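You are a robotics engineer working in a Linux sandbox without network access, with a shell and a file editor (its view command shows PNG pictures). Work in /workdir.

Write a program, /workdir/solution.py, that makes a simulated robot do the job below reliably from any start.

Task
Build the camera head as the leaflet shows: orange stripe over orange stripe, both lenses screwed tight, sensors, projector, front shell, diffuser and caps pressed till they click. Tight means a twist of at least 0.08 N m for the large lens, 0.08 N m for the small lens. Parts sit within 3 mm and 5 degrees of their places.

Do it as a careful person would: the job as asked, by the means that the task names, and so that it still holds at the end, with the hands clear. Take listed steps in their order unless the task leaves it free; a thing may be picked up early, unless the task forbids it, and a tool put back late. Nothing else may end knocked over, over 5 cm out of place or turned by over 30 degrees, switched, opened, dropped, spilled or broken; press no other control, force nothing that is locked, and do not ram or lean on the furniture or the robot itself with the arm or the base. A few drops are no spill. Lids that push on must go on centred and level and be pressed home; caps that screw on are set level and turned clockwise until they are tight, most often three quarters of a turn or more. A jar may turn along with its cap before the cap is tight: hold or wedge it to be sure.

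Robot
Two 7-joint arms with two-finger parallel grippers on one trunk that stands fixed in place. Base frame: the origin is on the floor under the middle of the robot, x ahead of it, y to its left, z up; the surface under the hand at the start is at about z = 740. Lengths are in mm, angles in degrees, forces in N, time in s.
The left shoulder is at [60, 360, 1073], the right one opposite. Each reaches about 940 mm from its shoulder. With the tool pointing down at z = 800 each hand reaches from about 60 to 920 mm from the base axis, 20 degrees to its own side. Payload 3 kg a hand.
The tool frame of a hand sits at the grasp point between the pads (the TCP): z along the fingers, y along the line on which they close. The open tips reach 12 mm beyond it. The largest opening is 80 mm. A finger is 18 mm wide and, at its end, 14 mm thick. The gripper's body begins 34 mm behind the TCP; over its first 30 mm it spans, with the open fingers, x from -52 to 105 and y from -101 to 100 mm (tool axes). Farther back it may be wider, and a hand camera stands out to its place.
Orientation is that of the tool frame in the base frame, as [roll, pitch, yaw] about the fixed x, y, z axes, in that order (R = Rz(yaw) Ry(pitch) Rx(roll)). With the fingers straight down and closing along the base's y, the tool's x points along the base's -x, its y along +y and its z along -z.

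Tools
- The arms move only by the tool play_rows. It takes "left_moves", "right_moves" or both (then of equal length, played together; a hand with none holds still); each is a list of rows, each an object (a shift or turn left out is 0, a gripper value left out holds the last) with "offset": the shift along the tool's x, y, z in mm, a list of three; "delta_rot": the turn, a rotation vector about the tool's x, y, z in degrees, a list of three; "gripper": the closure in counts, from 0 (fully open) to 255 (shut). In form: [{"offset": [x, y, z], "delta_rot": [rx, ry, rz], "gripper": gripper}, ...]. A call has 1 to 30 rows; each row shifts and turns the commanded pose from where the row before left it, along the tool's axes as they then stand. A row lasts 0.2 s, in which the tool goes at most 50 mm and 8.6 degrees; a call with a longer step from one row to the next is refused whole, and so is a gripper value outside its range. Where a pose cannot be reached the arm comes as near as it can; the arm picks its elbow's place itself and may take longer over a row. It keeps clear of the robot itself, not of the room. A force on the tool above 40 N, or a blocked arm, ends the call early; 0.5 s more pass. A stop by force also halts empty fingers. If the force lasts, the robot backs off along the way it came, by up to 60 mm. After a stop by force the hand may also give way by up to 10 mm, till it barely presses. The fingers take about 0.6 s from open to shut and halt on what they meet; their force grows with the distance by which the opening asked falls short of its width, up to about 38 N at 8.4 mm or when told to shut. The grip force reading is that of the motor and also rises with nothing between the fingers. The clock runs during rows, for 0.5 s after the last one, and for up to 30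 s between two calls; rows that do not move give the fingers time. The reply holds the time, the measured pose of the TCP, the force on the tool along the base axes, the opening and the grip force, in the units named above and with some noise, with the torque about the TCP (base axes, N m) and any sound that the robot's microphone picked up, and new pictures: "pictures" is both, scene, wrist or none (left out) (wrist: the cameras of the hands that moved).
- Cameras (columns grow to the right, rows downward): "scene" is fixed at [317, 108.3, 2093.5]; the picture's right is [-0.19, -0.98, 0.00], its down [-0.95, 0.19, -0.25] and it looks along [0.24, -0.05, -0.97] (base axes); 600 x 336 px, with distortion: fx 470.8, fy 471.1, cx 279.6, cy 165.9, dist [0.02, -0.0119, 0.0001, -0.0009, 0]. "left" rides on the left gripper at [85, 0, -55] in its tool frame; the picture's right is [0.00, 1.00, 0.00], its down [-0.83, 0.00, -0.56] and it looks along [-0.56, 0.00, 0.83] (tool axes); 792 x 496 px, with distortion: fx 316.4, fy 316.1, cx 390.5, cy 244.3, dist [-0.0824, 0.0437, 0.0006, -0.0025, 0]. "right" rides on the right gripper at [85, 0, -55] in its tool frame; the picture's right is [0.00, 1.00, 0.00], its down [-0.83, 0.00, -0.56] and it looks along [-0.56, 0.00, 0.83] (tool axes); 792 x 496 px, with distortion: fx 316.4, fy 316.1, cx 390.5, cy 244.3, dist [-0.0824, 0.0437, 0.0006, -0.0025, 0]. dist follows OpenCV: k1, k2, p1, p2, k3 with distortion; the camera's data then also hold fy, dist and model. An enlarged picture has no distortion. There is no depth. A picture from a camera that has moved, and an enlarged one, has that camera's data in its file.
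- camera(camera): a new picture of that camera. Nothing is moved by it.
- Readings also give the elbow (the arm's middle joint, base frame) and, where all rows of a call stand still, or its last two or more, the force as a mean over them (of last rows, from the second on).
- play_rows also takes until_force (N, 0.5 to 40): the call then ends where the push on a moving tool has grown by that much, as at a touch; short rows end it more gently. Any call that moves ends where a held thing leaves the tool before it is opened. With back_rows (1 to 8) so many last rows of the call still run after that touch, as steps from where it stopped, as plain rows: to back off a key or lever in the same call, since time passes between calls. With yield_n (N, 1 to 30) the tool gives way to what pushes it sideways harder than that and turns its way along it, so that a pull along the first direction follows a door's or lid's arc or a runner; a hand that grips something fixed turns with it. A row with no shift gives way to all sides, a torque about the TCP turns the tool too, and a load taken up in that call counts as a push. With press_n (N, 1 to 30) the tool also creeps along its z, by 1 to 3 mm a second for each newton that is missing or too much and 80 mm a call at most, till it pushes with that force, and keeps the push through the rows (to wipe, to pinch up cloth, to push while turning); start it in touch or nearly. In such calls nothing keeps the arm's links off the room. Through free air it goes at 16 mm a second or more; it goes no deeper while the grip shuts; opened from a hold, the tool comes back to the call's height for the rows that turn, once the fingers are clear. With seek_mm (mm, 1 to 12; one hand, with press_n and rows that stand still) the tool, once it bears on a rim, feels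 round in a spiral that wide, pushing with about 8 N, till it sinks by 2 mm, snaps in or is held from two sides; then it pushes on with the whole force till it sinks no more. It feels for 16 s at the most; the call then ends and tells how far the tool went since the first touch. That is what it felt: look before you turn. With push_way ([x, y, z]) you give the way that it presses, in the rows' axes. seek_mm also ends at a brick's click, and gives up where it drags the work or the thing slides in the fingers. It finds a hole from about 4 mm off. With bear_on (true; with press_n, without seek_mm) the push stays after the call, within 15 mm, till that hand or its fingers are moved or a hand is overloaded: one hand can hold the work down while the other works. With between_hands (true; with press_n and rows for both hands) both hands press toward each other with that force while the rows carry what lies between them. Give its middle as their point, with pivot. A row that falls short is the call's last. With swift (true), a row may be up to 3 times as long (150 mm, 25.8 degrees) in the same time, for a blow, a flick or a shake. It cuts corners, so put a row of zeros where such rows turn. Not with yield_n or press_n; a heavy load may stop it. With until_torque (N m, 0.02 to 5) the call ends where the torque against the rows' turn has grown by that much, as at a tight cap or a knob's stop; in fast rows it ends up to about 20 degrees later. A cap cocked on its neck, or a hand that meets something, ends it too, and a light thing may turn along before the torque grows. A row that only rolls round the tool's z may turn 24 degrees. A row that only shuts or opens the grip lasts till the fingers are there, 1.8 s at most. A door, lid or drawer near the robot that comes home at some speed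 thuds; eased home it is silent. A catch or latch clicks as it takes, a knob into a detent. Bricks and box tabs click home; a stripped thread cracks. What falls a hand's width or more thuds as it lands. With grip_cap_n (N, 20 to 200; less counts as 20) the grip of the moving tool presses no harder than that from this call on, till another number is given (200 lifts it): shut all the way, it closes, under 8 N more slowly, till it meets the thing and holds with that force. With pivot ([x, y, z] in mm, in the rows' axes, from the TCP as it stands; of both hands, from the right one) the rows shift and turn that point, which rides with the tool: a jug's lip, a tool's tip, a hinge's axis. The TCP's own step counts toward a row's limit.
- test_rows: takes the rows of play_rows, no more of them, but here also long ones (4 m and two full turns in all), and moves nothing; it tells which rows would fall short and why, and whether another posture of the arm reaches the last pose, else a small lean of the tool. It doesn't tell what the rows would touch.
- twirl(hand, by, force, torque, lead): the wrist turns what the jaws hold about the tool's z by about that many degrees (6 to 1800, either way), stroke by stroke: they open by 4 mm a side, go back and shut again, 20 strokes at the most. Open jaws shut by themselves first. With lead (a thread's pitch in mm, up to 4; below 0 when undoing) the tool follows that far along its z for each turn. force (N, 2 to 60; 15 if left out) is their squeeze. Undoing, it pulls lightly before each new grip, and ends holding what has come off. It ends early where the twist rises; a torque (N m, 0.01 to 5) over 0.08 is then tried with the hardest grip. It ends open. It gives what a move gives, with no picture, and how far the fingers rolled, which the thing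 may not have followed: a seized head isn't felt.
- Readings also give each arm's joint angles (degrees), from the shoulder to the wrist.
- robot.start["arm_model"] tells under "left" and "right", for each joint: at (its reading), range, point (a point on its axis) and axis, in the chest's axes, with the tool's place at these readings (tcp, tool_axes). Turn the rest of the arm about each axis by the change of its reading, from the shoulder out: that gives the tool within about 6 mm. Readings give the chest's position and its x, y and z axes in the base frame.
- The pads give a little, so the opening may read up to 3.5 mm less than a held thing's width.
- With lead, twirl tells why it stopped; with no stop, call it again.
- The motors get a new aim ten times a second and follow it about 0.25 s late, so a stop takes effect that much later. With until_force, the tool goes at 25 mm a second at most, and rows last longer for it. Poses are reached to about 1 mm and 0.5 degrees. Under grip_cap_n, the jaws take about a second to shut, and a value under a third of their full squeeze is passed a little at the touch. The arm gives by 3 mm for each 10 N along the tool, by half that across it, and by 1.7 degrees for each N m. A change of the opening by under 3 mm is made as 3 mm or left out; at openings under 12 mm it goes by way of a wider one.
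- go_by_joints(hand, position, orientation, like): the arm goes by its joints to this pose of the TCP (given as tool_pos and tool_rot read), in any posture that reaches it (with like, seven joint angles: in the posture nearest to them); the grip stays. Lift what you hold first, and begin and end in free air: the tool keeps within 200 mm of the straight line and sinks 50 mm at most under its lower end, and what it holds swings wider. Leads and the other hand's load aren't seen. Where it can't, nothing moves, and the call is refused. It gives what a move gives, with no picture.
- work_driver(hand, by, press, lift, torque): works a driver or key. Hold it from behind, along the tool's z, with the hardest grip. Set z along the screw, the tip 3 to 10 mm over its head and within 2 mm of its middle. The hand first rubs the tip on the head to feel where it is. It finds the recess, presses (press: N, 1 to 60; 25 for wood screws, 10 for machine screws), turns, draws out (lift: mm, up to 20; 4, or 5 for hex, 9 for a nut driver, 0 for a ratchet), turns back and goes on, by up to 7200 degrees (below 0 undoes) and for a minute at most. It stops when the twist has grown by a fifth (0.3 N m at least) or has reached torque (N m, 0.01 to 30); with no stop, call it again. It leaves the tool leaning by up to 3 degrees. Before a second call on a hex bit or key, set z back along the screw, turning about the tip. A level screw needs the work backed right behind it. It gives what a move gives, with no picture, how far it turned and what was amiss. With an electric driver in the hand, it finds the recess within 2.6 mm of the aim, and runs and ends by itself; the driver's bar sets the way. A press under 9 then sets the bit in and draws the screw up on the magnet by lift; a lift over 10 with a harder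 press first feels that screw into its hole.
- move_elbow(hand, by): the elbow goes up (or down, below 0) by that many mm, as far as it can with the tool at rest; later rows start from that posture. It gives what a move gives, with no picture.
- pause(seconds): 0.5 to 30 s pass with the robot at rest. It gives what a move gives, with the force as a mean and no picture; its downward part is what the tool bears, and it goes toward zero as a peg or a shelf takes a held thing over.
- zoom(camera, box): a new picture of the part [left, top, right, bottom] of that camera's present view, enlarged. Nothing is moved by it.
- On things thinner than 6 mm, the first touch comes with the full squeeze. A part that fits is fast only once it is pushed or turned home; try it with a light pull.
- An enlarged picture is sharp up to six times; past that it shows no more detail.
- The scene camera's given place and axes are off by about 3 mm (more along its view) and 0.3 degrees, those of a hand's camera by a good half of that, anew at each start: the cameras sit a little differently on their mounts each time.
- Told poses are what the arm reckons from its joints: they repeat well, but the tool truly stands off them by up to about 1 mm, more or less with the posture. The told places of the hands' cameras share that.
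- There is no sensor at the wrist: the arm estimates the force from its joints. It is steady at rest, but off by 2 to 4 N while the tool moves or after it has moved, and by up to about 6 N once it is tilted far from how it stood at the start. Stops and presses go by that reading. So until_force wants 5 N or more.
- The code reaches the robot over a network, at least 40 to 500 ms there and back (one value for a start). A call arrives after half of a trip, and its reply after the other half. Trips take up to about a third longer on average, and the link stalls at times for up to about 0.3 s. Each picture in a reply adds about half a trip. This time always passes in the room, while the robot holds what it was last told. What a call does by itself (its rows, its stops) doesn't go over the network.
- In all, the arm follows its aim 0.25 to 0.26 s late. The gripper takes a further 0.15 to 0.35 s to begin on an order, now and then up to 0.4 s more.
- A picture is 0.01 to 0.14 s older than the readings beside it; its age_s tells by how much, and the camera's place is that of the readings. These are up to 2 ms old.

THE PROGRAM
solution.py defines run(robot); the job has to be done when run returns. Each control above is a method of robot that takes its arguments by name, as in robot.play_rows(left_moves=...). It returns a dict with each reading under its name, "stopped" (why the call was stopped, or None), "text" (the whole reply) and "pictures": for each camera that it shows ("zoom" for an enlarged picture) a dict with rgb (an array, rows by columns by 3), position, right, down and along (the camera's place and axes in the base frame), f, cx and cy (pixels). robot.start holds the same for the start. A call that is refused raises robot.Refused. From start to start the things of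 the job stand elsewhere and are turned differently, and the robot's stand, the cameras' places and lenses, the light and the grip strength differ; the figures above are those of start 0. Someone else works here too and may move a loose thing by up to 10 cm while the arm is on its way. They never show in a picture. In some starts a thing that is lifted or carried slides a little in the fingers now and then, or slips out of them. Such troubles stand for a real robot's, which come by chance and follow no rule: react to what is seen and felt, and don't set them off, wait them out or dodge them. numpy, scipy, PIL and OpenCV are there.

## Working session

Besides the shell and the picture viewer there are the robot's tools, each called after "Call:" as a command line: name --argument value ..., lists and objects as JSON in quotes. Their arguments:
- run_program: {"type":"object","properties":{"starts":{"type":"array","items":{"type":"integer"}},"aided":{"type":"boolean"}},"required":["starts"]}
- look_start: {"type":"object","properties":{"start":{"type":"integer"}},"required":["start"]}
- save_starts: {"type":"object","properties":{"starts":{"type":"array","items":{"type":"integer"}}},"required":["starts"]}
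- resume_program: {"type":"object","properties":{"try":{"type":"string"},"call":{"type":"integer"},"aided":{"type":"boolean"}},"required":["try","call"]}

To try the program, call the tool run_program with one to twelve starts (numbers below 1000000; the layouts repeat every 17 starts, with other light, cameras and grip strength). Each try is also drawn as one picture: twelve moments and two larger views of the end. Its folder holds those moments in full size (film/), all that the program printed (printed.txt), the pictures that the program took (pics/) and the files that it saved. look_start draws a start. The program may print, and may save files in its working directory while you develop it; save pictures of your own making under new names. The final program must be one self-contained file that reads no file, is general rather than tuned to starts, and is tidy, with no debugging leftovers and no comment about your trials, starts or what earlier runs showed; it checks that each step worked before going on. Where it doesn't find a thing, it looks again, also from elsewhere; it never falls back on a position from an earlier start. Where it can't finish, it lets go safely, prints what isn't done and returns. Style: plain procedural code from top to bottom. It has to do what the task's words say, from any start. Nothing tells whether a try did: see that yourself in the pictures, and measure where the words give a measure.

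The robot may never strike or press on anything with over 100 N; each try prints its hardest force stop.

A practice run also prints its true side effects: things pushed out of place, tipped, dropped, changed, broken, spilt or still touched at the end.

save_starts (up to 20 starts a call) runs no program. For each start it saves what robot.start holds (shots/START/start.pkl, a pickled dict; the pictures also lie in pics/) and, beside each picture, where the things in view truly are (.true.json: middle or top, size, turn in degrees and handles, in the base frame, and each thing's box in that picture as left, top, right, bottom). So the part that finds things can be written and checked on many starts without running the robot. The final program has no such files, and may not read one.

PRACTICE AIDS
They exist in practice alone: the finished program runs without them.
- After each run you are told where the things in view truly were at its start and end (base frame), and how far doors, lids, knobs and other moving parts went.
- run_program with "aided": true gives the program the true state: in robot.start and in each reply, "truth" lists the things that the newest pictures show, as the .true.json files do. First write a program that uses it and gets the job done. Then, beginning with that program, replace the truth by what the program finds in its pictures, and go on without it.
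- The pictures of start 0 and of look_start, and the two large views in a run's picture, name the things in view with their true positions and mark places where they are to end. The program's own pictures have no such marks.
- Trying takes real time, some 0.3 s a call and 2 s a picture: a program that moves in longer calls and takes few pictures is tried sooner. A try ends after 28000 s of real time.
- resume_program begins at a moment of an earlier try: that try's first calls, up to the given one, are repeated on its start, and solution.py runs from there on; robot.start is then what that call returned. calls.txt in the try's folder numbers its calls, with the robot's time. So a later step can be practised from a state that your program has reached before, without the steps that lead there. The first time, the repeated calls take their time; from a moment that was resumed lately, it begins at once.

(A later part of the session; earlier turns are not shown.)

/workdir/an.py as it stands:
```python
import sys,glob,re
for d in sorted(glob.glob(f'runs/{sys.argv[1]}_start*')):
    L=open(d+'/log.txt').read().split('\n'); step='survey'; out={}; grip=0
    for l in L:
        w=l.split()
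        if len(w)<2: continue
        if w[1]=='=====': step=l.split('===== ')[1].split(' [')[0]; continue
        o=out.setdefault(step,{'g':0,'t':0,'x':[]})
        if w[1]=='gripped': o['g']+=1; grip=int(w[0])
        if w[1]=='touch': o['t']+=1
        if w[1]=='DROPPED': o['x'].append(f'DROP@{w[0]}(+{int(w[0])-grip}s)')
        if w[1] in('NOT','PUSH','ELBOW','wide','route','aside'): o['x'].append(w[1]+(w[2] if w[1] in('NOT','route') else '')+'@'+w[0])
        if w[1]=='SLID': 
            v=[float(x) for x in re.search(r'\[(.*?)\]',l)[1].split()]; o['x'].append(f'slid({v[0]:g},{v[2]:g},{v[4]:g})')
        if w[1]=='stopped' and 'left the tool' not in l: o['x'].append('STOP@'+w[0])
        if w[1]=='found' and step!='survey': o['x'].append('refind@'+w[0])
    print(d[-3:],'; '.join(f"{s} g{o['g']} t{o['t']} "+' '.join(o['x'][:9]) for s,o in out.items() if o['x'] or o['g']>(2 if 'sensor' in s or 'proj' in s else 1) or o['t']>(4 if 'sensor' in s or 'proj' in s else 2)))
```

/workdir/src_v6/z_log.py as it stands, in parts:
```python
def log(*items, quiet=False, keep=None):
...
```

Call:
run_program --starts '[194,195,196,197,198,199,200,201,202,203,204,205]'

```text
start 194: the program ran to its end; ended at 1146 s after 498 calls; force stops 0; side effects: none; picture: runs/053_start194/film.png
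truly, at the start (base frame, mm): camera back shell middle [609.0, -130.0, 753.0], turned -66.0 degrees; copper heat block middle [666.0, 56.0, 746.0], turned -99.0 degrees; circuit board middle [453.0, 214.0, 747.0], turned 29.0 degrees; end bumper middle [668.0, 177.0, 762.0], turned 4.0 degrees; end bumper middle [606.0, 325.0, 762.0], turned -108.0 degrees; depth sensor middle [763.0, -57.0, 749.0], turned -11.0 degrees; dot projector middle [860.0, 82.0, 749.0], turned 48.0 degrees; colour sensor middle [821.0, 235.0, 749.0], turned -81.0 degrees; camera front shell middle [575.0, -341.0, 758.0], turned -98.0 degrees; large lens middle [731.0, -199.0, 758.0], turned -53.0 degrees; large lens cap middle [777.0, -116.0, 746.0], turned -80.0 degrees; small lens middle [678.0, -301.0, 755.0], turned -74.0 degrees; small lens cap middle [749.0, -259.0, 746.0], turned -120.0 degrees; projector diffuser middle [743.0, -406.0, 747.0], turned -17.0 degrees; leaflet middle [937.0, -230.0, 873.0], turned -86.0 degrees
truly, at the end (base frame, mm): camera back shell middle [602.0, -132.0, 753.0], turned -82.0 degrees; copper heat block middle [602.0, -132.0, 750.0], turned -82.0 degrees; circuit board middle [602.0, -132.0, 763.0], turned -82.0 degrees; end bumper middle [613.0, -209.0, 765.0], turned -81.0 degrees; end bumper middle [591.0, -54.0, 765.0], turned 98.0 degrees; depth sensor middle [597.0, -94.0, 773.0], turned 99.0 degrees; dot projector middle [602.0, -132.0, 773.0], turned -82.0 degrees; colour sensor middle [608.0, -169.0, 773.0], turned -82.0 degrees; camera front shell middle [602.0, -132.0, 772.0], turned -82.0 degrees; large lens middle [597.0, -94.0, 802.0], turned 48.0 degrees; large lens cap middle [597.0, -94.0, 820.0], turned -11.0 degrees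; small lens middle [607.0, -169.0, 799.0], turned -19.0 degrees; small lens cap middle [607.0, -169.0, 814.0], turned -112.0 degrees; projector diffuser middle [602.0, -132.0, 794.0], turned 95.0 degrees
The camera head is built.

start 195: the program ran to its end; ended at 1069 s after 527 calls; force stops 0; side effects: none; picture: runs/053_start195/film.png
truly, at the start (base frame, mm): camera back shell middle [596.0, 39.0, 753.0], turned 40.0 degrees; copper heat block middle [382.0, 126.0, 746.0], turned -35.0 degrees; circuit board middle [576.0, 203.0, 747.0], turned 41.0 degrees; end bumper middle [750.0, -97.0, 762.0], turned -63.0 degrees; end bumper middle [608.0, 312.0, 762.0], turned -77.0 degrees; depth sensor middle [750.0, 54.0, 749.0], turned -116.0 degrees; dot projector middle [692.0, 193.0, 749.0], turned -56.0 degrees; colour sensor middle [729.0, 320.0, 749.0], turned -105.0 degrees; camera front shell middle [475.0, -236.0, 758.0], turned -71.0 degrees; large lens middle [587.0, -89.0, 758.0], turned -100.0 degrees; large lens cap middle [694.0, -162.0, 746.0], turned -90.0 degrees; small lens middle [645.0, -169.0, 755.0], turned -99.0 degrees; small lens cap middle [714.0, -215.0, 746.0], turned -158.0 degrees; projector diffuser middle [565.0, -261.0, 747.0], turned -119.0 degrees
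truly, at the end (base frame, mm): camera back shell middle [597.0, 36.0, 753.0], turned 38.0 degrees; circuit board middle [597.0, 36.0, 763.0], turned 38.0 degrees; end bumper middle [535.0, -12.0, 765.0], turned -143.0 degrees; end bumper middle [658.0, 84.0, 765.0], turned 38.0 degrees; depth sensor middle [567.0, 13.0, 773.0], turned -142.0 degrees; dot projector middle [597.0, 36.0, 773.0], turned 38.0 degrees; colour sensor middle [626.0, 60.0, 773.0], turned 38.0 degrees; camera front shell middle [597.0, 36.0, 772.0], turned 38.0 degrees; large lens middle [567.0, 13.0, 802.0], turned -151.0 degrees; large lens cap middle [567.0, 13.0, 820.0], turned -112.0 degrees; small lens middle [627.0, 59.0, 799.0], turned -105.0 degrees; small lens cap middle [627.0, 59.0, 814.0], turned -165.0 degrees; projector diffuser middle [597.0, 36.0, 794.0], turned -171.0 degrees
The camera head is built.

start 196: the program ran to its end; ended at 1172 s after 539 calls; force stops 0; side effects: none; picture: runs/053_start196/film.png
truly, at the start (base frame, mm): camera back shell middle [619.0, -57.0, 753.0], turned 83.0 degrees; copper heat block middle [698.0, 52.0, 746.0], turned -152.0 degrees; circuit board middle [643.0, 417.0, 747.0], turned 12.0 degrees; end bumper middle [757.0, 352.0, 762.0], turned -118.0 degrees; end bumper middle [591.0, 65.0, 762.0], turned -81.0 degrees; depth sensor middle [703.0, 115.0, 749.0], turned 129.0 degrees; dot projector middle [843.0, 236.0, 749.0], turned -44.0 degrees; colour sensor middle [893.0, 366.0, 749.0], turned -62.0 degrees; camera front shell middle [490.0, -180.0, 758.0], turned -108.0 degrees; large lens middle [733.0, -40.0, 758.0], turned -74.0 degrees; large lens cap middle [747.0, -113.0, 746.0],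 turned 39.0 degrees; small lens middle [649.0, -216.0, 752.0], turned 139.0 degrees; small lens cap middle [819.0, -132.0, 746.0], turned -63.0 degrees; projector diffuser middle [623.0, -263.0, 747.0], turned -127.0 degrees
truly, at the end (base frame, mm): camera back shell middle [619.0, -60.0, 753.0], turned 73.0 degrees; copper heat block middle [620.0, -60.0, 750.0], turned -107.0 degrees; circuit board middle [620.0, -60.0, 763.0], turned 73.0 degrees; end bumper middle [597.0, -135.0, 765.0], turned -108.0 degrees; end bumper middle [642.0, 15.0, 765.0], turned 73.0 degrees; depth sensor middle [608.0, -96.0, 773.0], turned 73.0 degrees; dot projector middle [620.0, -60.0, 773.0], turned -107.0 degrees; colour sensor middle [631.0, -24.0, 773.0], turned 73.0 degrees; camera front shell middle [619.0, -60.0, 772.0], turned 73.0 degrees; large lens middle [608.0, -97.0, 802.0], turned 46.0 degrees; large lens cap middle [608.0, -97.0, 820.0], turned 67.0 degrees; small lens middle [631.0, -24.0, 799.0], turned 84.0 degrees; small lens cap middle [631.0, -24.0, 814.0], turned -20.0 degrees; projector diffuser middle [619.0, -60.0, 794.0], turned 33.0 degrees
The camera head is built.

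start 197: the program ran to its end; ended at 1365 s after 589 calls; force stops 0; side effects: none; picture: runs/053_start197/film.png
truly, at the start (base frame, mm): camera back shell middle [662.0, 61.0, 753.0], turned -96.0 degrees; copper heat block middle [659.0, 473.0, 746.0], turned 110.0 degrees; circuit board middle [477.0, 219.0, 747.0], turned -28.0 degrees; end bumper middle [577.0, 142.0, 762.0], turned 32.0 degrees; end bumper middle [426.0, 124.0, 762.0], turned -128.0 degrees; depth sensor middle [738.0, 113.0, 749.0], turned -164.0 degrees; dot projector middle [756.0, 224.0, 749.0], turned 56.0 degrees; colour sensor middle [752.0, 368.0, 749.0], turned -69.0 degrees; camera front shell middle [502.0, -102.0, 758.0], turned -58.0 degrees; large lens middle [598.0, -115.0, 758.0], turned -83.0 degrees; large lens cap middle [750.0, 15.0, 746.0], turned -53.0 degrees; small lens middle [625.0, -63.0, 752.0], turned 7.0 degrees; small lens cap middle [773.0, -205.0, 746.0], turned -53.0 degrees; projector diffuser middle [596.0, -240.0, 747.0], turned 164.0 degrees; leaflet middle [927.0, -35.0, 873.0], turned -87.0 degrees
truly, at the end (base frame, mm): camera back shell middle [654.0, 62.0, 753.0], turned -111.0 degrees; copper heat block middle [653.0, 62.0, 750.0], turned 69.0 degrees; circuit board middle [654.0, 61.0, 763.0], turned -111.0 degrees; end bumper middle [682.0, 135.0, 765.0], turned 69.0 degrees; end bumper middle [626.0, -12.0, 765.0], turned -111.0 degrees; depth sensor middle [667.0, 97.0, 773.0], turned 69.0 degrees; dot projector middle [654.0, 61.0, 773.0], turned 69.0 degrees; colour sensor middle [640.0, 26.0, 773.0], turned -111.0 degrees; camera front shell middle [654.0, 62.0, 772.0], turned -111.0 degrees;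 large lens middle [667.0, 97.0, 802.0], turned 119.0 degrees; large lens cap middle [667.0, 97.0, 820.0], turned 46.0 degrees; small lens middle [640.0, 26.0, 799.0], turned -86.0 degrees; small lens cap middle [640.0, 26.0, 814.0], turned -30.0 degrees; projector diffuser middle [654.0, 62.0, 794.0], turned -173.0 degrees
The camera head is built.

start 198: the program ran to its end; ended at 953 s after 431 calls; force stops 0; side effects: none; picture: runs/053_start198/film.png
truly, at the start (base frame, mm): camera back shell middle [662.0, -123.0, 753.0], turned -94.0 degrees; copper heat block middle [482.0, -176.0, 746.0], turned 3.0 degrees; circuit board middle [787.0, -119.0, 747.0], turned 115.0 degrees; end bumper middle [569.0, 140.0, 762.0], turned -152.0 degrees; end bumper middle [482.0, -108.0, 762.0], turned 30.0 degrees; depth sensor middle [734.0, 109.0, 749.0], turned -23.0 degrees; dot projector middle [820.0, 166.0, 749.0], turned -84.0 degrees; colour sensor middle [720.0, 251.0, 749.0], turned -138.0 degrees; camera front shell middle [493.0, -331.0, 758.0], turned -114.0 degrees; large lens middle [730.0, -234.0, 758.0], turned -178.0 degrees; large lens cap middle [806.0, -225.0, 746.0], turned -73.0 degrees; small lens middle [584.0, -266.0, 755.0], turned -91.0 degrees; small lens cap middle [819.0, -315.0, 746.0], turned -121.0 degrees; projector diffuser middle [800.0, -393.0, 747.0], turned -56.0 degrees
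truly, at the end (base frame, mm): camera back shell middle [654.0, -124.0, 753.0], turned -111.0 degrees; copper heat block middle [654.0, -123.0, 750.0], turned -111.0 degrees; circuit board middle [654.0, -123.0, 763.0], turned -111.0 degrees; end bumper middle [627.0, -197.0, 765.0], turned -110.0 degrees; end bumper middle [681.0, -51.0, 765.0], turned 69.0 degrees; depth sensor middle [668.0, -88.0, 773.0], turned -111.0 degrees; dot projector middle [654.0, -123.0, 773.0], turned -111.0 degrees; colour sensor middle [641.0, -159.0, 773.0], turned -111.0 degrees; camera front shell middle [654.0, -124.0, 772.0], turned -111.0 degrees; large lens middle [667.0, -88.0, 802.0], turned 177.0 degrees; large lens cap middle [667.0, -88.0, 820.0], turned -64.0 degrees; small lens middle [640.0, -159.0, 799.0], turned -110.0 degrees; small lens cap middle [640.0, -159.0, 814.0], turned -112.0 degrees; projector diffuser middle [654.0, -124.0, 794.0], turned 42.0 degrees
The camera head is built.

start 199: the program ran to its end; ended at 1219 s after 535 calls; force stops 0; side effects: none; picture: runs/053_start199/film.png
truly, at the start (base frame, mm): camera back shell middle [665.0, -155.0, 753.0], turned -106.0 degrees; copper heat block middle [553.0, 101.0, 746.0], turned -7.0 degrees; circuit board middle [461.0, 185.0, 747.0], turned 119.0 degrees; end bumper middle [544.0, -94.0, 762.0], turned 8.0 degrees; end bumper middle [470.0, -77.0, 762.0], turned 28.0 degrees; depth sensor middle [742.0, -23.0, 749.0], turned -1.0 degrees; dot projector middle [615.0, 88.0, 749.0], turned 158.0 degrees; colour sensor middle [756.0, 196.0, 749.0], turned -21.0 degrees; camera front shell middle [598.0, -448.0, 758.0], turned -92.0 degrees; large lens middle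 [546.0, -273.0, 758.0], turned 35.0 degrees; large lens cap middle [666.0, -290.0, 746.0], turned 23.0 degrees; small lens middle [564.0, -339.0, 755.0], turned -79.0 degrees; small lens cap middle [715.0, -378.0, 746.0], turned 114.0 degrees; projector diffuser middle [656.0, -360.0, 747.0], turned -66.0 degrees
truly, at the end (base frame, mm): camera back shell middle [660.0, -154.0, 753.0], turned -118.0 degrees; copper heat block middle [660.0, -154.0, 750.0], turned -118.0 degrees; end bumper middle [697.0, -84.0, 765.0], turned 63.0 degrees; end bumper middle [624.0, -223.0, 765.0], turned -117.0 degrees; depth sensor middle [678.0, -120.0, 773.0], turned 62.0 degrees; dot projector middle [660.0, -154.0, 773.0], turned 62.0 degrees; colour sensor middle [643.0, -187.0, 773.0], turned -118.0 degrees; camera front shell middle [660.0, -154.0, 772.0], turned -118.0 degrees; large lens middle [678.0, -120.0, 802.0], turned 70.0 degrees; large lens cap middle [678.0, -120.0, 820.0], turned 10.0 degrees; small lens middle [642.0, -187.0, 799.0], turned -119.0 degrees; small lens cap middle [642.0, -187.0, 814.0], turned 146.0 degrees; projector diffuser middle [660.0, -154.0, 794.0], turned 41.0 degrees
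The camera head is built.

start 200: the program ran to its end; ended at 967 s after 475 calls; force stops 0; side effects: none; picture: runs/053_start200/film.png
truly, at the start (base frame, mm): camera back shell middle [588.0, -138.0, 753.0], turned -123.0 degrees; copper heat block middle [468.0, -113.0, 746.0], turned 167.0 degrees; circuit board middle [659.0, 97.0, 747.0], turned -54.0 degrees; end bumper middle [618.0, 214.0, 762.0], turned 136.0 degrees; end bumper middle [519.0, 161.0, 762.0], turned 44.0 degrees; depth sensor middle [751.0, -52.0, 749.0], turned 88.0 degrees; dot projector middle [688.0, -7.0, 749.0], turned 4.0 degrees; colour sensor middle [833.0, 101.0, 749.0], turned -47.0 degrees; camera front shell middle [488.0, -343.0, 758.0], turned -91.0 degrees; large lens middle [716.0, -251.0, 758.0], turned -91.0 degrees; large lens cap middle [684.0, -306.0, 746.0], turned -97.0 degrees; small lens middle [625.0, -360.0, 755.0], turned -79.0 degrees; small lens cap middle [754.0, -360.0, 746.0], turned -104.0 degrees; projector diffuser middle [583.0, -342.0, 747.0], turned -82.0 degrees
truly, at the end (base frame, mm): camera back shell middle [591.0, -141.0, 753.0], turned -129.0 degrees; copper heat block middle [591.0, -141.0, 750.0], turned -129.0 degrees; circuit board middle [591.0, -141.0, 763.0], turned -129.0 degrees; end bumper middle [541.0, -202.0, 765.0], turned -129.0 degrees; end bumper middle [639.0, -80.0, 765.0], turned 51.0 degrees; depth sensor middle [615.0, -112.0, 773.0], turned 51.0 degrees; dot projector middle [591.0, -141.0, 773.0], turned 51.0 degrees; colour sensor middle [567.0, -171.0, 773.0], turned -128.0 degrees; camera front shell middle [591.0, -141.0, 772.0], turned -129.0 degrees; large lens middle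 [614.0, -112.0, 802.0], turned 23.0 degrees; large lens cap middle [614.0, -112.0, 820.0], turned -90.0 degrees; small lens middle [567.0, -171.0, 799.0], turned -56.0 degrees; small lens cap middle [567.0, -171.0, 814.0], turned -98.0 degrees; projector diffuser middle [591.0, -141.0, 794.0], turned -75.0 degrees
The camera head is built.

start 201: the program ran to its end; ended at 877 s after 421 calls; force stops 0; side effects: none; picture: runs/053_start201/film.png
truly, at the start (base frame, mm): camera back shell middle [655.0, -22.0, 753.0], turned 84.0 degrees; copper heat block middle [616.0, 119.0, 746.0], turned 60.0 degrees; circuit board middle [520.0, -196.0, 747.0], turned 108.0 degrees; end bumper middle [691.0, -210.0, 762.0], turned -166.0 degrees; end bumper middle [495.0, 24.0, 762.0], turned -146.0 degrees; depth sensor middle [760.0, 38.0, 749.0], turned -65.0 degrees; dot projector middle [683.0, 110.0, 749.0], turned -101.0 degrees; colour sensor middle [614.0, 201.0, 749.0], turned 79.0 degrees; camera front shell middle [507.0, -375.0, 758.0], turned -121.0 degrees; large lens middle [600.0, -191.0, 758.0], turned -112.0 degrees; large lens cap middle [752.0, -217.0, 746.0], turned -69.0 degrees; small lens middle [620.0, -262.0, 755.0], turned -58.0 degrees; small lens cap middle [783.0, -349.0, 746.0], turned -73.0 degrees; projector diffuser middle [599.0, -384.0, 747.0], turned 54.0 degrees; leaflet middle [926.0, -44.0, 873.0], turned -96.0 degrees
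truly, at the end (base frame, mm): camera back shell middle [653.0, -22.0, 753.0], turned 81.0 degrees; copper heat block middle [654.0, -22.0, 750.0], turned -100.0 degrees; circuit board middle [654.0, -22.0, 763.0], turned 81.0 degrees; end bumper middle [641.0, -98.0, 765.0], turned -99.0 degrees; end bumper middle [666.0, 56.0, 765.0], turned 80.0 degrees; depth sensor middle [648.0, -59.0, 773.0], turned 81.0 degrees; dot projector middle [654.0, -22.0, 773.0], turned -99.0 degrees; colour sensor middle [660.0, 16.0, 773.0], turned 81.0 degrees; camera front shell middle [653.0, -22.0, 772.0], turned 81.0 degrees; large lens middle [647.0, -59.0, 802.0], turned 14.0 degrees; large lens cap middle [647.0, -59.0, 820.0], turned -34.0 degrees; small lens middle [660.0, 16.0, 799.0], turned -35.0 degrees; small lens cap middle [660.0, 16.0, 814.0], turned -68.0 degrees; projector diffuser middle [653.0, -22.0, 794.0], turned 165.0 degrees
The camera head is built.

start 202: the program ran to its end; ended at 1142 s after 490 calls; force stops 0; side effects: none; picture: runs/053_start202/film.png
truly, at the start (base frame, mm): camera back shell middle [593.0, -29.0, 753.0], turned -86.0 degrees; copper heat block middle [422.0, 153.0, 746.0], turned -37.0 degrees; circuit board middle [597.0, 363.0, 747.0], turned 3.0 degrees; end bumper middle [595.0, 132.0, 762.0], turned 133.0 degrees; end bumper middle [730.0, 4.0, 762.0], turned -156.0 degrees; depth sensor middle [695.0, 88.0, 749.0], turned -61.0 degrees; dot projector middle [621.0, 205.0, 749.0], turned -22.0 degrees; colour sensor middle [725.0, 148.0, 749.0], turned -65.0 degrees; camera front shell middle [540.0, -258.0, 758.0], turned -85.0 degrees; large lens middle [749.0, -100.0, 758.0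], turned -53.0 degrees; large lens cap middle [663.0, -161.0, 746.0], turned -29.0 degrees; small lens middle [689.0, -289.0, 755.0], turned -101.0 degrees; small lens cap middle [777.0, -198.0, 746.0], turned 30.0 degrees; projector diffuser middle [643.0, -286.0, 747.0], turned -108.0 degrees
truly, at the end (base frame, mm): camera back shell middle [591.0, -31.0, 753.0], turned -95.0 degrees; circuit board middle [591.0, -32.0, 763.0], turned -94.0 degrees; end bumper middle [585.0, -110.0, 765.0], turned -94.0 degrees; end bumper middle [597.0, 46.0, 765.0], turned 86.0 degrees; depth sensor middle [593.0, 6.0, 773.0], turned 86.0 degrees; dot projector middle [591.0, -32.0, 773.0], turned 86.0 degrees; colour sensor middle [588.0, -70.0, 773.0], turned -94.0 degrees; camera front shell middle [591.0, -31.0, 772.0], turned -95.0 degrees; large lens middle [594.0, 6.0, 802.0], turned 80.0 degrees; large lens cap middle [594.0, 6.0, 820.0], turned -33.0 degrees; small lens middle [588.0, -69.0, 799.0], turned -103.0 degrees; small lens cap middle [588.0, -69.0, 814.0], turned 25.0 degrees; projector diffuser middle [591.0, -31.0, 794.0], turned 8.0 degrees
The camera head is built.

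start 203: the program ran to its end; ended at 1015 s after 500 calls; force stops 0; side effects: none; picture: runs/053_start203/film.png
truly, at the start (base frame, mm): camera back shell middle [686.0, -34.0, 753.0], turned -179.0 degrees; copper heat block middle [603.0, 314.0, 746.0], turned -161.0 degrees; circuit board middle [584.0, 122.0, 747.0], turned -23.0 degrees; end bumper middle [664.0, 238.0, 762.0], turned -114.0 degrees; end bumper middle [662.0, 309.0, 762.0], turned 167.0 degrees; depth sensor middle [779.0, 116.0, 749.0], turned -62.0 degrees; dot projector middle [831.0, 145.0, 749.0], turned -109.0 degrees; colour sensor middle [749.0, 365.0, 749.0], turned -99.0 degrees; camera front shell middle [492.0, -162.0, 758.0], turned -123.0 degrees; large lens middle [658.0, -105.0, 758.0], turned -93.0 degrees; large lens cap middle [765.0, -152.0, 746.0], turned -13.0 degrees; small lens middle [665.0, -245.0, 755.0], turned -54.0 degrees; small lens cap middle [763.0, -252.0, 746.0], turned -80.0 degrees; projector diffuser middle [688.0, -342.0, 747.0], turned -75.0 degrees; leaflet middle [971.0, 105.0, 873.0], turned -91.0 degrees
truly, at the end (base frame, mm): camera back shell middle [686.0, -35.0, 753.0], turned 173.0 degrees; copper heat block middle [686.0, -35.0, 750.0], turned 173.0 degrees; circuit board middle [686.0, -35.0, 763.0], turned 174.0 degrees; end bumper middle [764.0, -44.0, 765.0], turned -6.0 degrees; end bumper middle [608.0, -26.0, 765.0], turned 174.0 degrees; depth sensor middle [724.0, -39.0, 773.0], turned -7.0 degrees; dot projector middle [686.0, -35.0, 773.0], turned -6.0 degrees; colour sensor middle [648.0, -31.0, 773.0], turned -7.0 degrees; camera front shell middle [686.0, -35.0, 772.0], turned 173.0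 degrees; large lens middle [724.0, -39.0, 802.0], turned -157.0 degrees; large lens cap middle [724.0, -39.0, 820.0], turned -169.0 degrees; small lens middle [648.0, -30.0, 799.0], turned -118.0 degrees; small lens cap middle [648.0, -30.0, 814.0], turned -87.0 degrees; projector diffuser middle [686.0, -35.0, 794.0], turned 8.0 degrees
The camera head is built.

start 204: the program ran to its end; ended at 1082 s after 449 calls; force stops 0; side effects: none; picture: runs/053_start204/film.png
truly, at the start (base frame, mm): camera back shell middle [718.0, 29.0, 753.0], turned -7.0 degrees; copper heat block middle [474.0, -2.0, 746.0], turned 94.0 degrees; circuit board middle [750.0, 194.0, 747.0], turned 8.0 degrees; end bumper middle [541.0, -41.0, 762.0], turned 106.0 degrees; end bumper middle [564.0, 168.0, 762.0], turned -131.0 degrees; depth sensor middle [720.0, 133.0, 749.0], turned -90.0 degrees; dot projector middle [791.0, 265.0, 749.0], turned 62.0 degrees; colour sensor middle [661.0, 256.0, 749.0], turned 67.0 degrees; camera front shell middle [584.0, -250.0, 758.0], turned -91.0 degrees; large lens middle [632.0, -64.0, 758.0], turned -105.0 degrees; large lens cap middle [795.0, -126.0, 746.0], turned -75.0 degrees; small lens middle [734.0, -182.0, 752.0], turned 104.0 degrees; small lens cap middle [791.0, -242.0, 746.0], turned 155.0 degrees; projector diffuser middle [731.0, -232.0, 747.0], turned -118.0 degrees
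truly, at the end (base frame, mm): camera back shell middle [715.0, 29.0, 753.0], turned -15.0 degrees; copper heat block middle [715.0, 29.0, 750.0], turned -14.0 degrees; circuit board middle [715.0, 29.0, 763.0], turned -15.0 degrees; end bumper middle [791.0, 8.0, 765.0], turned -15.0 degrees; end bumper middle [639.0, 48.0, 765.0], turned 165.0 degrees; depth sensor middle [678.0, 38.0, 773.0], turned -15.0 degrees; dot projector middle [715.0, 29.0, 773.0], turned 166.0 degrees; colour sensor middle [752.0, 19.0, 773.0], turned 165.0 degrees; camera front shell middle [715.0, 29.0, 772.0], turned -15.0 degrees; large lens middle [678.0, 38.0, 802.0], turned 17.0 degrees; large lens cap middle [678.0, 38.0, 820.0], turned 105.0 degrees; small lens middle [752.0, 19.0, 799.0], turned 120.0 degrees; small lens cap middle [752.0, 19.0, 814.0], turned -26.0 degrees; projector diffuser middle [715.0, 29.0, 794.0], turned 153.0 degrees
The camera head is built.

start 205: the program ran to its end; ended at 1027 s after 486 calls; force stops 0; side effects: none; picture: runs/053_start205/film.png
truly, at the start (base frame, mm): camera back shell middle [610.0, 49.0, 753.0], turned 5.0 degrees; copper heat block middle [649.0, 180.0, 746.0], turned 25.0 degrees; circuit board middle [426.0, 288.0, 747.0], turned -111.0 degrees; end bumper middle [732.0, 208.0, 762.0], turned 143.0 degrees; end bumper middle [832.0, 350.0, 762.0], turned 54.0 degrees; depth sensor middle [753.0, 56.0, 749.0], turned 150.0 degrees; dot projector middle [671.0, 241.0, 749.0], turned 38.0 degrees; colour sensor middle [627.0, 338.0, 749.0], turned 142.0 degrees; camera front shell middle [523.0, -162.0, 758.0], turned -82.0 degrees; large lens middle [730.0, -1.0, 758.0], turned -91.0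 degrees; large lens cap middle [653.0, -36.0, 746.0], turned -98.0 degrees; small lens middle [683.0, -188.0, 755.0], turned -65.0 degrees; small lens cap middle [750.0, -160.0, 746.0], turned -99.0 degrees; projector diffuser middle [736.0, -227.0, 747.0], turned -81.0 degrees; leaflet middle [904.0, 68.0, 873.0], turned -91.0 degrees
truly, at the end (base frame, mm): camera back shell middle [609.0, 46.0, 753.0], turned -8.0 degrees; copper heat block middle [609.0, 45.0, 750.0], turned -8.0 degrees; circuit board middle [609.0, 45.0, 763.0], turned -8.0 degrees; end bumper middle [532.0, 57.0, 765.0], turned 172.0 degrees; end bumper middle [687.0, 34.0, 765.0], turned -8.0 degrees; depth sensor middle [572.0, 51.0, 773.0], turned -8.0 degrees; dot projector middle [609.0, 45.0, 773.0], turned -9.0 degrees; colour sensor middle [647.0, 40.0, 773.0], turned -8.0 degrees; camera front shell middle [609.0, 46.0, 772.0], turned -8.0 degrees; large lens middle [572.0, 51.0, 802.0], turned -112.0 degrees; large lens cap middle [572.0, 51.0, 820.0], turned -16.0 degrees; small lens middle [647.0, 40.0, 799.0], turned -71.0 degrees; small lens cap middle [647.0, 40.0, 814.0], turned 88.0 degrees; projector diffuser middle [609.0, 46.0, 794.0], turned -164.0 degrees
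The camera head is built.
```

```bash
cd /workdir; python3 an.py 053 | cut -c1-220 | head -90; for s in 195 202 199; do grep "seated \(heat\|circ\)\|home \(heat\|circ\)" runs/053_start$s/log.txt; done
```

```text
194 circuit board g1 t1 NOTTHERE@113; depth sensor g3 t4 ; first bumper g1 t3 ELBOW@586
195 dot projector g2 t4 slid(0,2.9,-0.1); colour sensor g3 t21 slid(0.1,2.1,-0.3) slid(0.2,2.8,0.2); small lens g1 t1 ELBOW@612; diffuser g1 t5 
196 dot projector g2 t5 slid(-0.2,2.6,-0.8); colour sensor g3 t4 slid(0,2.6,-0.1); front shell g2 t1 ; second bumper g2 t1 ; small lens g2 t1 
197 depth sensor g2 t1 DROP@165(+4s) slid(0,3,-0.8); dot projector g2 t1 DROP@266(+5s); second bumper g2 t1 DROP@588(+4s); small lens g3 t1 slid(0.6,-1,2.6); large lens g4 t1 DROP@927(+5s)
198 circuit board g1 t1 slid(-0.6,-1.1,0.2)
199 circuit board g2 t1 slid(1.1,-0.6,0.1); dot projector g2 t4 NOTTHERE@249; colour sensor g3 t4 ; small lens g2 t7 slid(0.3,0.3,2.6)
200 colour sensor g3 t4 ; diffuser g1 t8 
201 front shell g2 t1 
202 dot projector g2 t6 NOTTHERE@264
203 circuit board g2 t1 NOTTHERE@94; depth sensor g2 t4 slid(-0.3,4,-0.3); colour sensor g2 t5 ; small lens g1 t1 ELBOW@585
204 small lens g2 t1 ; diffuser g2 t1 wide@912 wide@913 ELBOW@937
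205 heat block g1 t1 NOTTHERE@69; depth sensor g3 t4 ; second bumper g2 t1 
80 home heat block 0.27 False
85 seated heat block 0.97 0.19 #18
125 home circuit board 2.46 False
131 seated circuit board 0.89 0.53 #26
91 home heat block 0.5 False
97 seated heat block 0.92 0.84 #18
140 home circuit board 2.18 False
148 seated circuit board 0.84 0.27 #26
92 home heat block 0.36 False
99 seated heat block 0.82 0.06 #18
181 home circuit board 1.77 False
187 seated circuit board 0.87 0.16 #31
```

View /workdir/runs/053_start195/film.png

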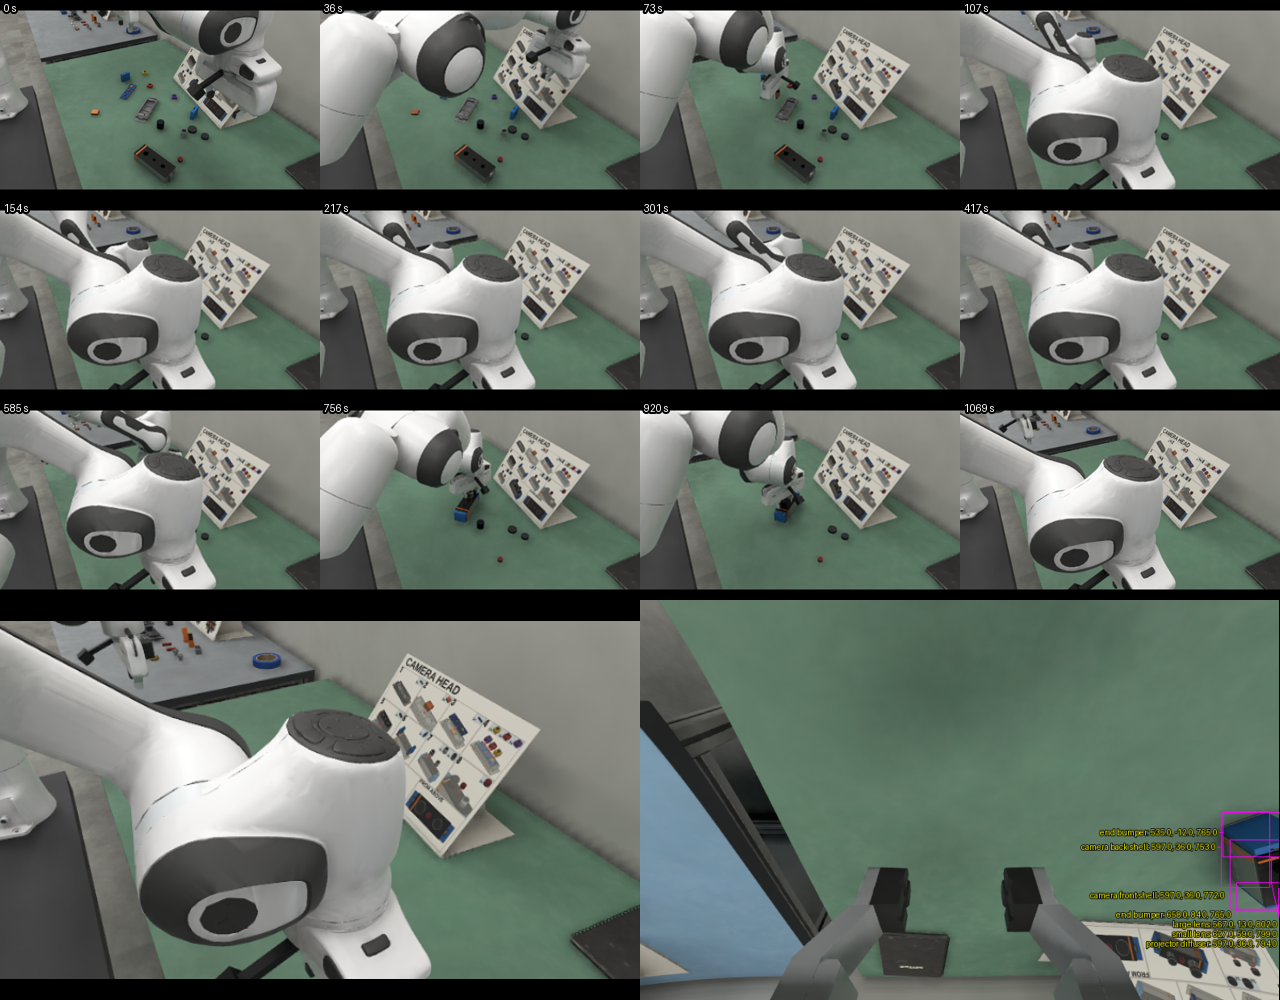

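```bash
cd /workdir; awk '/===== colour/{f=1} /===== front/{f=0} f' runs/053_start195/log.txt | grep -v "lifted\|route" | cut -c1-140 | head -70
```

```text
262 ===== colour sensor [26 -40 -44 163 -34 53 11] [15 40 24 98 -22 46 10]
262 plan colour sensor True 24.2 left (180, 0)
276 inspect colour sensor 0.97 (728.3 319.5 740.0 y75.0) [0.2 -0.2 -0.2] #46
281 at grip True [0.36 -0.29 0.68] #47
284 gripped 23.5 36.8
284 in hand 0.93 0.93 [0.31 0.56 -0.17] #48
290 inspect back shell 0.94 (596.3 38.8 740.0 y39.6) [-0.9 -0.1 -0.3] #49
292 seat 0.89 [0.19 -0.08 0.28 -0.1] #50
292 in hand 0.94 0.94 [0.51 0.45 0.37] #51
297 touch (0.0, 0.0) 5.71 [0.56 -0.36] [0.16 -0.36] [-0.9 1.2 0.9] False
301 touch (0.0, 0.7) 6.01 [0.51 -0.22] [-0.29 0.08] [1.3 1.5 0.3] False
304 touch (0.0, -0.7) 7.21 [0.21 -0.8] [1.01 -0.3] [1.8 -0.1 -1.8] False
307 set down colour sensor (520.0 100.0 740.0 y129.7)
310 in hand 0.92 0.93 [0.42 0.53 0.19] #52
318 plan colour sensor True 14.1 left (180, 0)
323 inspect colour sensor 0.98 (521.2 99.9 740.0 y129.8) [-0.8 -0.9 0.1] #53
329 at grip True [0.02 0.19 0.62] #54
331 gripped 23.5 36.9
331 in hand 0.92 0.93 [-0.1 0.4 0.06] #55
337 inspect back shell 0.93 (596.3 39.1 740.0 y39.6) [0.1 0.2 0] #56
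340 seat 0.89 [0.15 -0.15 0.39 -0.23] #57
340 in hand 0.94 0.94 [-0.03 0.37 0.38] #58
343 touch (0.0, 0.0) 9.34 [0.02 -0.04] [0.42 -0.24] [0.9 0.1 -0.1] False
347 touch (0.0, 0.7) 9.54 [0.07 0.3] [0.27 -0.5] [1.8 0.9 0.5] False
351 touch (0.0, -0.7) 9.44 [0.06 -0.19] [0.26 -0.19] [1.3 2.1 -0.3] False
352 in hand 0.93 0.73 [-0.01 2.47 -0.23] #59
352 SLID colour sensor [0.1 0.1 2.1 0 -0.3 0] False
355 touch (0.8, 0.0) 7.36 [0.24 -0.22] [0.34 -0.32] [1.1 0.9 -0.3] False
359 touch (-0.8, 0.0) 7.46 [-0.39 -0.03] [0.21 -0.23] [-0.2 -0.9 -0.4] False
362 touch (0.8, 0.7) 7.36 [0.1 -0.07] [0.7 -0.27] [1 0.4 -1] False
363 in hand 0.92 0.92 [-0.11 0.41 0.13] #60
367 touch (0.8, -0.7) 7.26 [-0.31 -0.66] [0.39 -0.26] [0.1 -1.4 -0.3] False
370 touch (-0.8, 0.7) 7.26 [-0.24 0.21] [0.36 0.21] [-0.7 0.6 -0.7] False
374 touch (-0.8, -0.7) 7.16 [-0.15 -0.17] [0.15 -0.27] [-0.2 0.3 -0.6] False
375 in hand 0.93 0.97 [-0.1 0.4 -0.01] #61
378 touch (0.0, 1.4) 7.06 [-0.27 0.36] [0.33 0.16] [1.1 0.7 0.1] False
382 touch (0.0, -1.4) 7.36 [-0.19 -0.7] [0.31 -0.6] [0.3 -0.2 -1.2] False
386 touch (1.6, 0.0) 7.36 [-0.04 -0.11] [0.66 -0.41] [0.1 1 -0.7] False
387 in hand 0.93 0.93 [-0.08 0.4 0.15] #62
390 touch (-1.6, 0.0) 7.26 [0.09 0.06] [0.49 -0.24] [-0.4 -0.1 -1.5] False
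394 touch (0.8, 1.4) 7.36 [-0.05 -0.33] [0.55 -0.43] [0.4 0.7 -1.6] False
398 touch (0.8, -1.4) 7.26 [0.23 -0.7] [0.03 -0.7] [2 -0.2 -1] False
399 in hand 0.93 0.93 [-0.11 0.41 0.19] #63
402 touch (-0.8, 1.4) 7.26 [0.22 0.05] [0.52 -0.25] [-0.4 -0.1 -0.6] False
406 touch (-0.8, -1.4) 7.46 [-0.21 -0.61] [0.49 -0.11] [0.8 0.9 -1.1] False
408 set down colour sensor (520.0 100.0 740.0 y129.6)
411 in hand 0.92 0.92 [-0.29 0.57 0.29] #64
420 plan colour sensor True 14.1 left (180, 0)
426 inspect colour sensor 0.97 (519.4 98.2 740.0 y129.7) [-1 1.6 0.1] #65
431 at grip True [-0.03 0.14 0.61] #66
434 gripped 23.5 37.0
434 in hand 0.94 0.94 [-0.02 0.05 0] #67
440 inspect back shell 0.93 (596.1 38.6 740.0 y39.6) [-0.5 -0.3 -0.1] #68
442 seat 0.9 [0.18 -0.12 0 -0.17] #69
442 in hand 0.56 0.94 [0.2 2.87 0.23] #70
442 SLID colour sensor [0.2 0 2.8 0 0.2 0] False
448 touch (0.0, 0.0) 1.79 [0.09 -0.2] [0.79 -0.3] [0.1 -0.2 1.4] False
453 pressed [-3.3 1.2 19.5] 9.5 True
453 home colour sensor 0.29 True
```

```bash
cd /workdir; awk '/===== diffuser/{f=1} /===== large cap/{f=0} f' runs/053_start204/log.txt | grep -v "lifted\|route" | cut -c1-200 | head -40; for s in 195 200; do awk '/===== diffuser/{f=1} /===== large cap/{f=0} f' runs/053_start$s/log.txt | grep -v "lifted\|route" | cut -c1-140 | head -24; done; grep -h -A1 ELBOW runs/053_*/log.txt | cut -c1-140
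```

```text
881 ===== diffuser [5 42 27 91 -23 52 -100] [35 -47 -54 162 -43 59 18]
881 plan diffuser True 30.2 right (60, 0)
896 inspect diffuser 0.95 (731.3 -230.7 740.0 y0.0) [1.2 2.8 0] #90
902 at grip True [-0.1 0.05 -0.04] #91
906 gripped 16.6 34.9
906 in hand 0.91 0.87 [0.1 -0.25 -0.33] #92
912 wide right [10.3 19.1 0.9 -0.1 0.1 8.5] 634 87 (660.8 40.5 869.0 y165.3) [163.7, -89.2, -90.5, 80.6, -89.3, 89.8, -92.5] chest axes: [[1.0, 0.0, 0.0001], [0.0, 1.0, 0.0], [-0.0001, 0.0, 1.0]]
913 wide right [9.5 18.3 0.7 -0.1 0 8] 634 87 (660.8 40.5 869.0 y165.3) [163.8, -89.1, -90.6, 80.5, -89.2, 89.7, -93.0] chest axes: [[1.0, 0.0, 0.0], [0.0, 1.0, 0.0], [0.0, 0.0, 1.0]]
913 set down diffuser (600.0 -40.0 740.0 y-2.7)
922 in hand 0.9 0.89 [0.18 -0.34 -0.33] #93
932 plan diffuser True 25.6 right (75, 0)
937 ELBOW right [57.1, -83.6, -69.5, 158.5, -68.8, 91.0, 37.1]
940 now [9.9, -33.6, -26.8, 164.5, -19.7, 48.0, 0.4] (379.5 -440.0 970.0 y0.2)
948 inspect diffuser 0.95 (601.5 -41.7 740.0 y-2.7) [1.6 -1.6 0] #94
954 at grip True [-0.1 0.04 -0.12] #95
958 gripped 16.8 35.1
958 in hand 0.94 0.93 [0.12 0.25 -0.38] #96
965 inspect back shell 0.95 (714.8 28.3 740.0 y-15.0) [0.4 1.9 -0.3] #97
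968 seat 0.94 [-0.01 0 -0.72 -0.03] #98
968 in hand 0.91 0.9 [0.23 0.19 -0.33] #99
974 touch (0.0, 0.0) 1.7 [-0.11 -0.3] [0.29 0.3] [0.7 -1 1.9] False
980 pressed [-2.4 -2.5 16.8] 9.7 True
980 home diffuser 0.4 True
939 ===== diffuser [19 -36 -36 164 -27 50 6] [14 31 24 110 -17 43 -43]
939 plan diffuser True 23.6 right (90, 0)
946 inspect diffuser 0.99 (565.7 -260.8 740.0 y0.0) [0.9 -0.3 0] #106
952 at grip True [-0.09 -0.06 0.28] #107
955 gripped 16.7 36.6
955 in hand 0.95 0.95 [0.15 -0.22 -0.2] #108
961 inspect back shell 0.92 (596.6 36.3 740.0 y38.2) [0 -0.2 0.2] #109
964 seat 0.82 [0.12 0.12 -0.19 -0.27] #110
964 in hand 0.94 0.93 [0.23 -0.27 -0.01] #111
968 touch (0.0, 0.0) 3.97 [0.44 -0.29] [0.44 -0.39] [1.4 -0.3 -0.3] False
972 touch (0.0, 0.7) 3.77 [0.57 0.26] [0.67 -0.04] [-0.2 0.7 0.1] False
976 touch (0.0, -0.7) 4.57 [0.71 -0.04] [0.81 0.06] [-0.2 1.6 1.2] False
977 in hand 1.0 1.0 [0.11 -0.24 -0.29] #112
980 touch (0.8, 0.0) 4.27 [0.21 0.32] [0.11 0.02] [-1.6 1.1 1.9] False
985 touch (-0.8, 0.0) 1.97 [0.57 -0.3] [0.77 0.3] [-1.3 2.2 1.9] False
989 pressed [-6.8 -1.3 19.3] 7.1 True
989 home diffuser 0.27 True
823 ===== diffuser [15 -35 -33 164 -24 49 4] [14 26 11 114 -8 42 -20]
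823 plan diffuser True 22.1 right (45, 0)
830 inspect diffuser 0.95 (583.6 -342.6 740.0 y-0.0) [0 1.1 0] #98
836 at grip True [-0.17 0.13 0.22] #99
838 gripped 16.7 38.8
838 in hand 0.94 0.96 [0.09 -0.22 -0.12] #100
844 inspect back shell 0.89 (590.9 -141.7 740.0 y-129.0) [0.2 0.1 0.1] #101
847 seat 0.83 [-0.1 0.02 -0.18 -0.05] #102
847 in hand 0.92 0.95 [0.21 -0.31 0.06] #103
851 touch (0.0, 0.0) 3.39 [-0.42 0.27] [-0.32 0.07] [-1.3 2.2 -1.1] False
855 touch (0.0, 0.7) 3.29 [0.32 0.03] [0.12 -0.07] [0.7 1 -2.8] False
859 touch (0.0, -0.7) 4.49 [0.23 0.21] [0.33 0.21] [-0.5 1.2 -1.2] False
860 in hand 0.97 0.97 [0.16 -0.3 -0.31] #104
863 touch (0.8, 0.0) 4.39 [-0.03 0.15] [-0.23 -0.05] [1.5 2.4 -1.8] False
867 touch (-0.8, 0.0) 3.29 [0.48 0.19] [0.08 0.69] [0 0.4 -0.7] False
871 touch (0.8, 0.7) 4.59 [0.32 0.41] [0.22 0.31] [0.4 0.5 -2] False
872 in hand 0.96 0.96 [0.2 -0.33 -0.25] #105
875 touch (0.8, -0.7) 4.49 [-0.57 0.39] [0.33 0.69] [-0.9 0.7 -1.7] False
880 touch (-0.8, 0.7) 1.89 [0.12 0.45] [0.52 0.55] [-0.9 1.1 -0.9] False
884 pressed [-6.4 -1.5 16.2] 7.5 True
884 home diffuser 0.59 True
586 ELBOW right [-145.5, 45.7, 126.9, 162.2, -42.5, 57.7, 17.5]
594 now [9.7, -33.5, -26.6, 164.5, -19.5, 47.9, 0.6] (379.7 -440.1 970.1 y-0.2)
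--
612 ELBOW left [128.8, 38.3, -138.9, 163.1, 31.0, 52.3, -37.3]
618 now [19.0, -36.4, -36.7, 163.8, -27.4, 50.3, 6.3] (379.8 440.0 969.9 y0.0)
--
585 ELBOW left [128.8, 38.4, -138.7, 163.5, 31.4, 51.6, -37.2]
591 now [-38.7, -33.8, 27.7, 164.5, 20.3, 47.8, -28.8] (380.1 440.1 970.0 y0.3)
--
937 ELBOW right [57.1, -83.6, -69.5, 158.5, -68.8, 91.0, 37.1]
940 now [9.9, -33.6, -26.8, 164.5, -19.7, 48.0, 0.4] (379.5 -440.0 970.0 y0.2)
```

```bash
cd /workdir; python3 - <<'E'
import glob,re,collections
st=collections.defaultdict(list)
for f in sorted(glob.glob('runs/04[56]_*/log.txt')+glob.glob('runs/053_*/log.txt')):
    name=None; seq=[]
    for l in open(f):
        m=re.match(r'\d+ ===== ([a-z ]+) \[',l)
        if m: name=m[1]
        m=re.match(r'\d+ touch \((\S+), (\S+)\) (\S+)',l)
        if m: seq.append((float(m[1]),float(m[2]),float(m[3])))
        if re.match(r'\d+ (home|twirl|set down|DROPPED)',l) and seq:
            st[name].append((len(seq),seq[-1][:2],l.split()[1])); seq=[]
for n,v in st.items():
    ok=[x for x in v if x[2] in('home','twirl')]
    print(n,len(ok),'first-touch',sum(x[0]==1 for x in ok),'others',[(x[0],x[1]) for x in ok if x[0]>1],'fails',[x[0] for x in v if x not in ok and x[0]!=3])
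E
```

```text
heat block 36 first-touch 35 others [(3, (0.0, -0.7))] fails []
circuit board 36 first-touch 36 others [] fails []
depth sensor 36 first-touch 35 others [(2, (0.0, 0.7))] fails []
dot projector 36 first-touch 31 others [(2, (0.0, 0.7)), (3, (0.0, -0.7)), (2, (0.0, 0.7)), (3, (0.0, -0.7)), (2, (0.0, 0.7))] fails []
colour sensor 36 first-touch 33 others [(2, (0.0, 0.7)), (2, (0.0, 0.7)), (2, (0.0, 0.7))] fails [17]
front shell 34 first-touch 33 others [(2, (0.0, 0.7))] fails []
first bumper 34 first-touch 26 others [(2, (0.0, 0.38)), (3, (0.0, -0.38)), (3, (0.0, -0.38)), (2, (0.0, 0.38)), (2, (0.0, 0.38)), (2, (0.0, 0.38)), (3, (0.0, -0.38)), (2, (0.0, 0.38))] fails [17]
second bumper 35 first-touch 22 others [(3, (0.0, -0.38)), (2, (0.0, 0.38)), (6, (0.6, 0.38)), (2, (0.0, 0.38)), (2, (0.0, 0.38)), (2, (0.0, 0.38)), (2, (0.0, 0.38)), (3, (0.0, -0.38)), (2, (0.0, 0.38)), (2, (0.0, 0.38)), (2, (0.0, 0.38)), (2, (0.0, 0.38)), (2, (0.0, 0.38))] fails []
small lens 34 first-touch 32 others [(4, (0.8, 0.0)), (2, (0.0, 0.7))] fails [6]
large lens 34 first-touch 34 others [] fails []
diffuser 34 first-touch 24 others [(2, (0.0, 0.7)), (2, (0.0, 0.7)), (5, (-0.8, 0.0)), (5, (-0.8, 0.0)), (2, (0.0, 0.7)), (9, (-0.8, -0.7)), (2, (0.0, 0.7)), (5, (-0.8, 0.0)), (2, (0.0, 0.7)), (8, (-0.8, 0.7))] fails []
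large cap 34 first-touch 33 others [(2, (0.0, 0.7))] fails []
small cap 34 first-touch 34 others [] fails []
```

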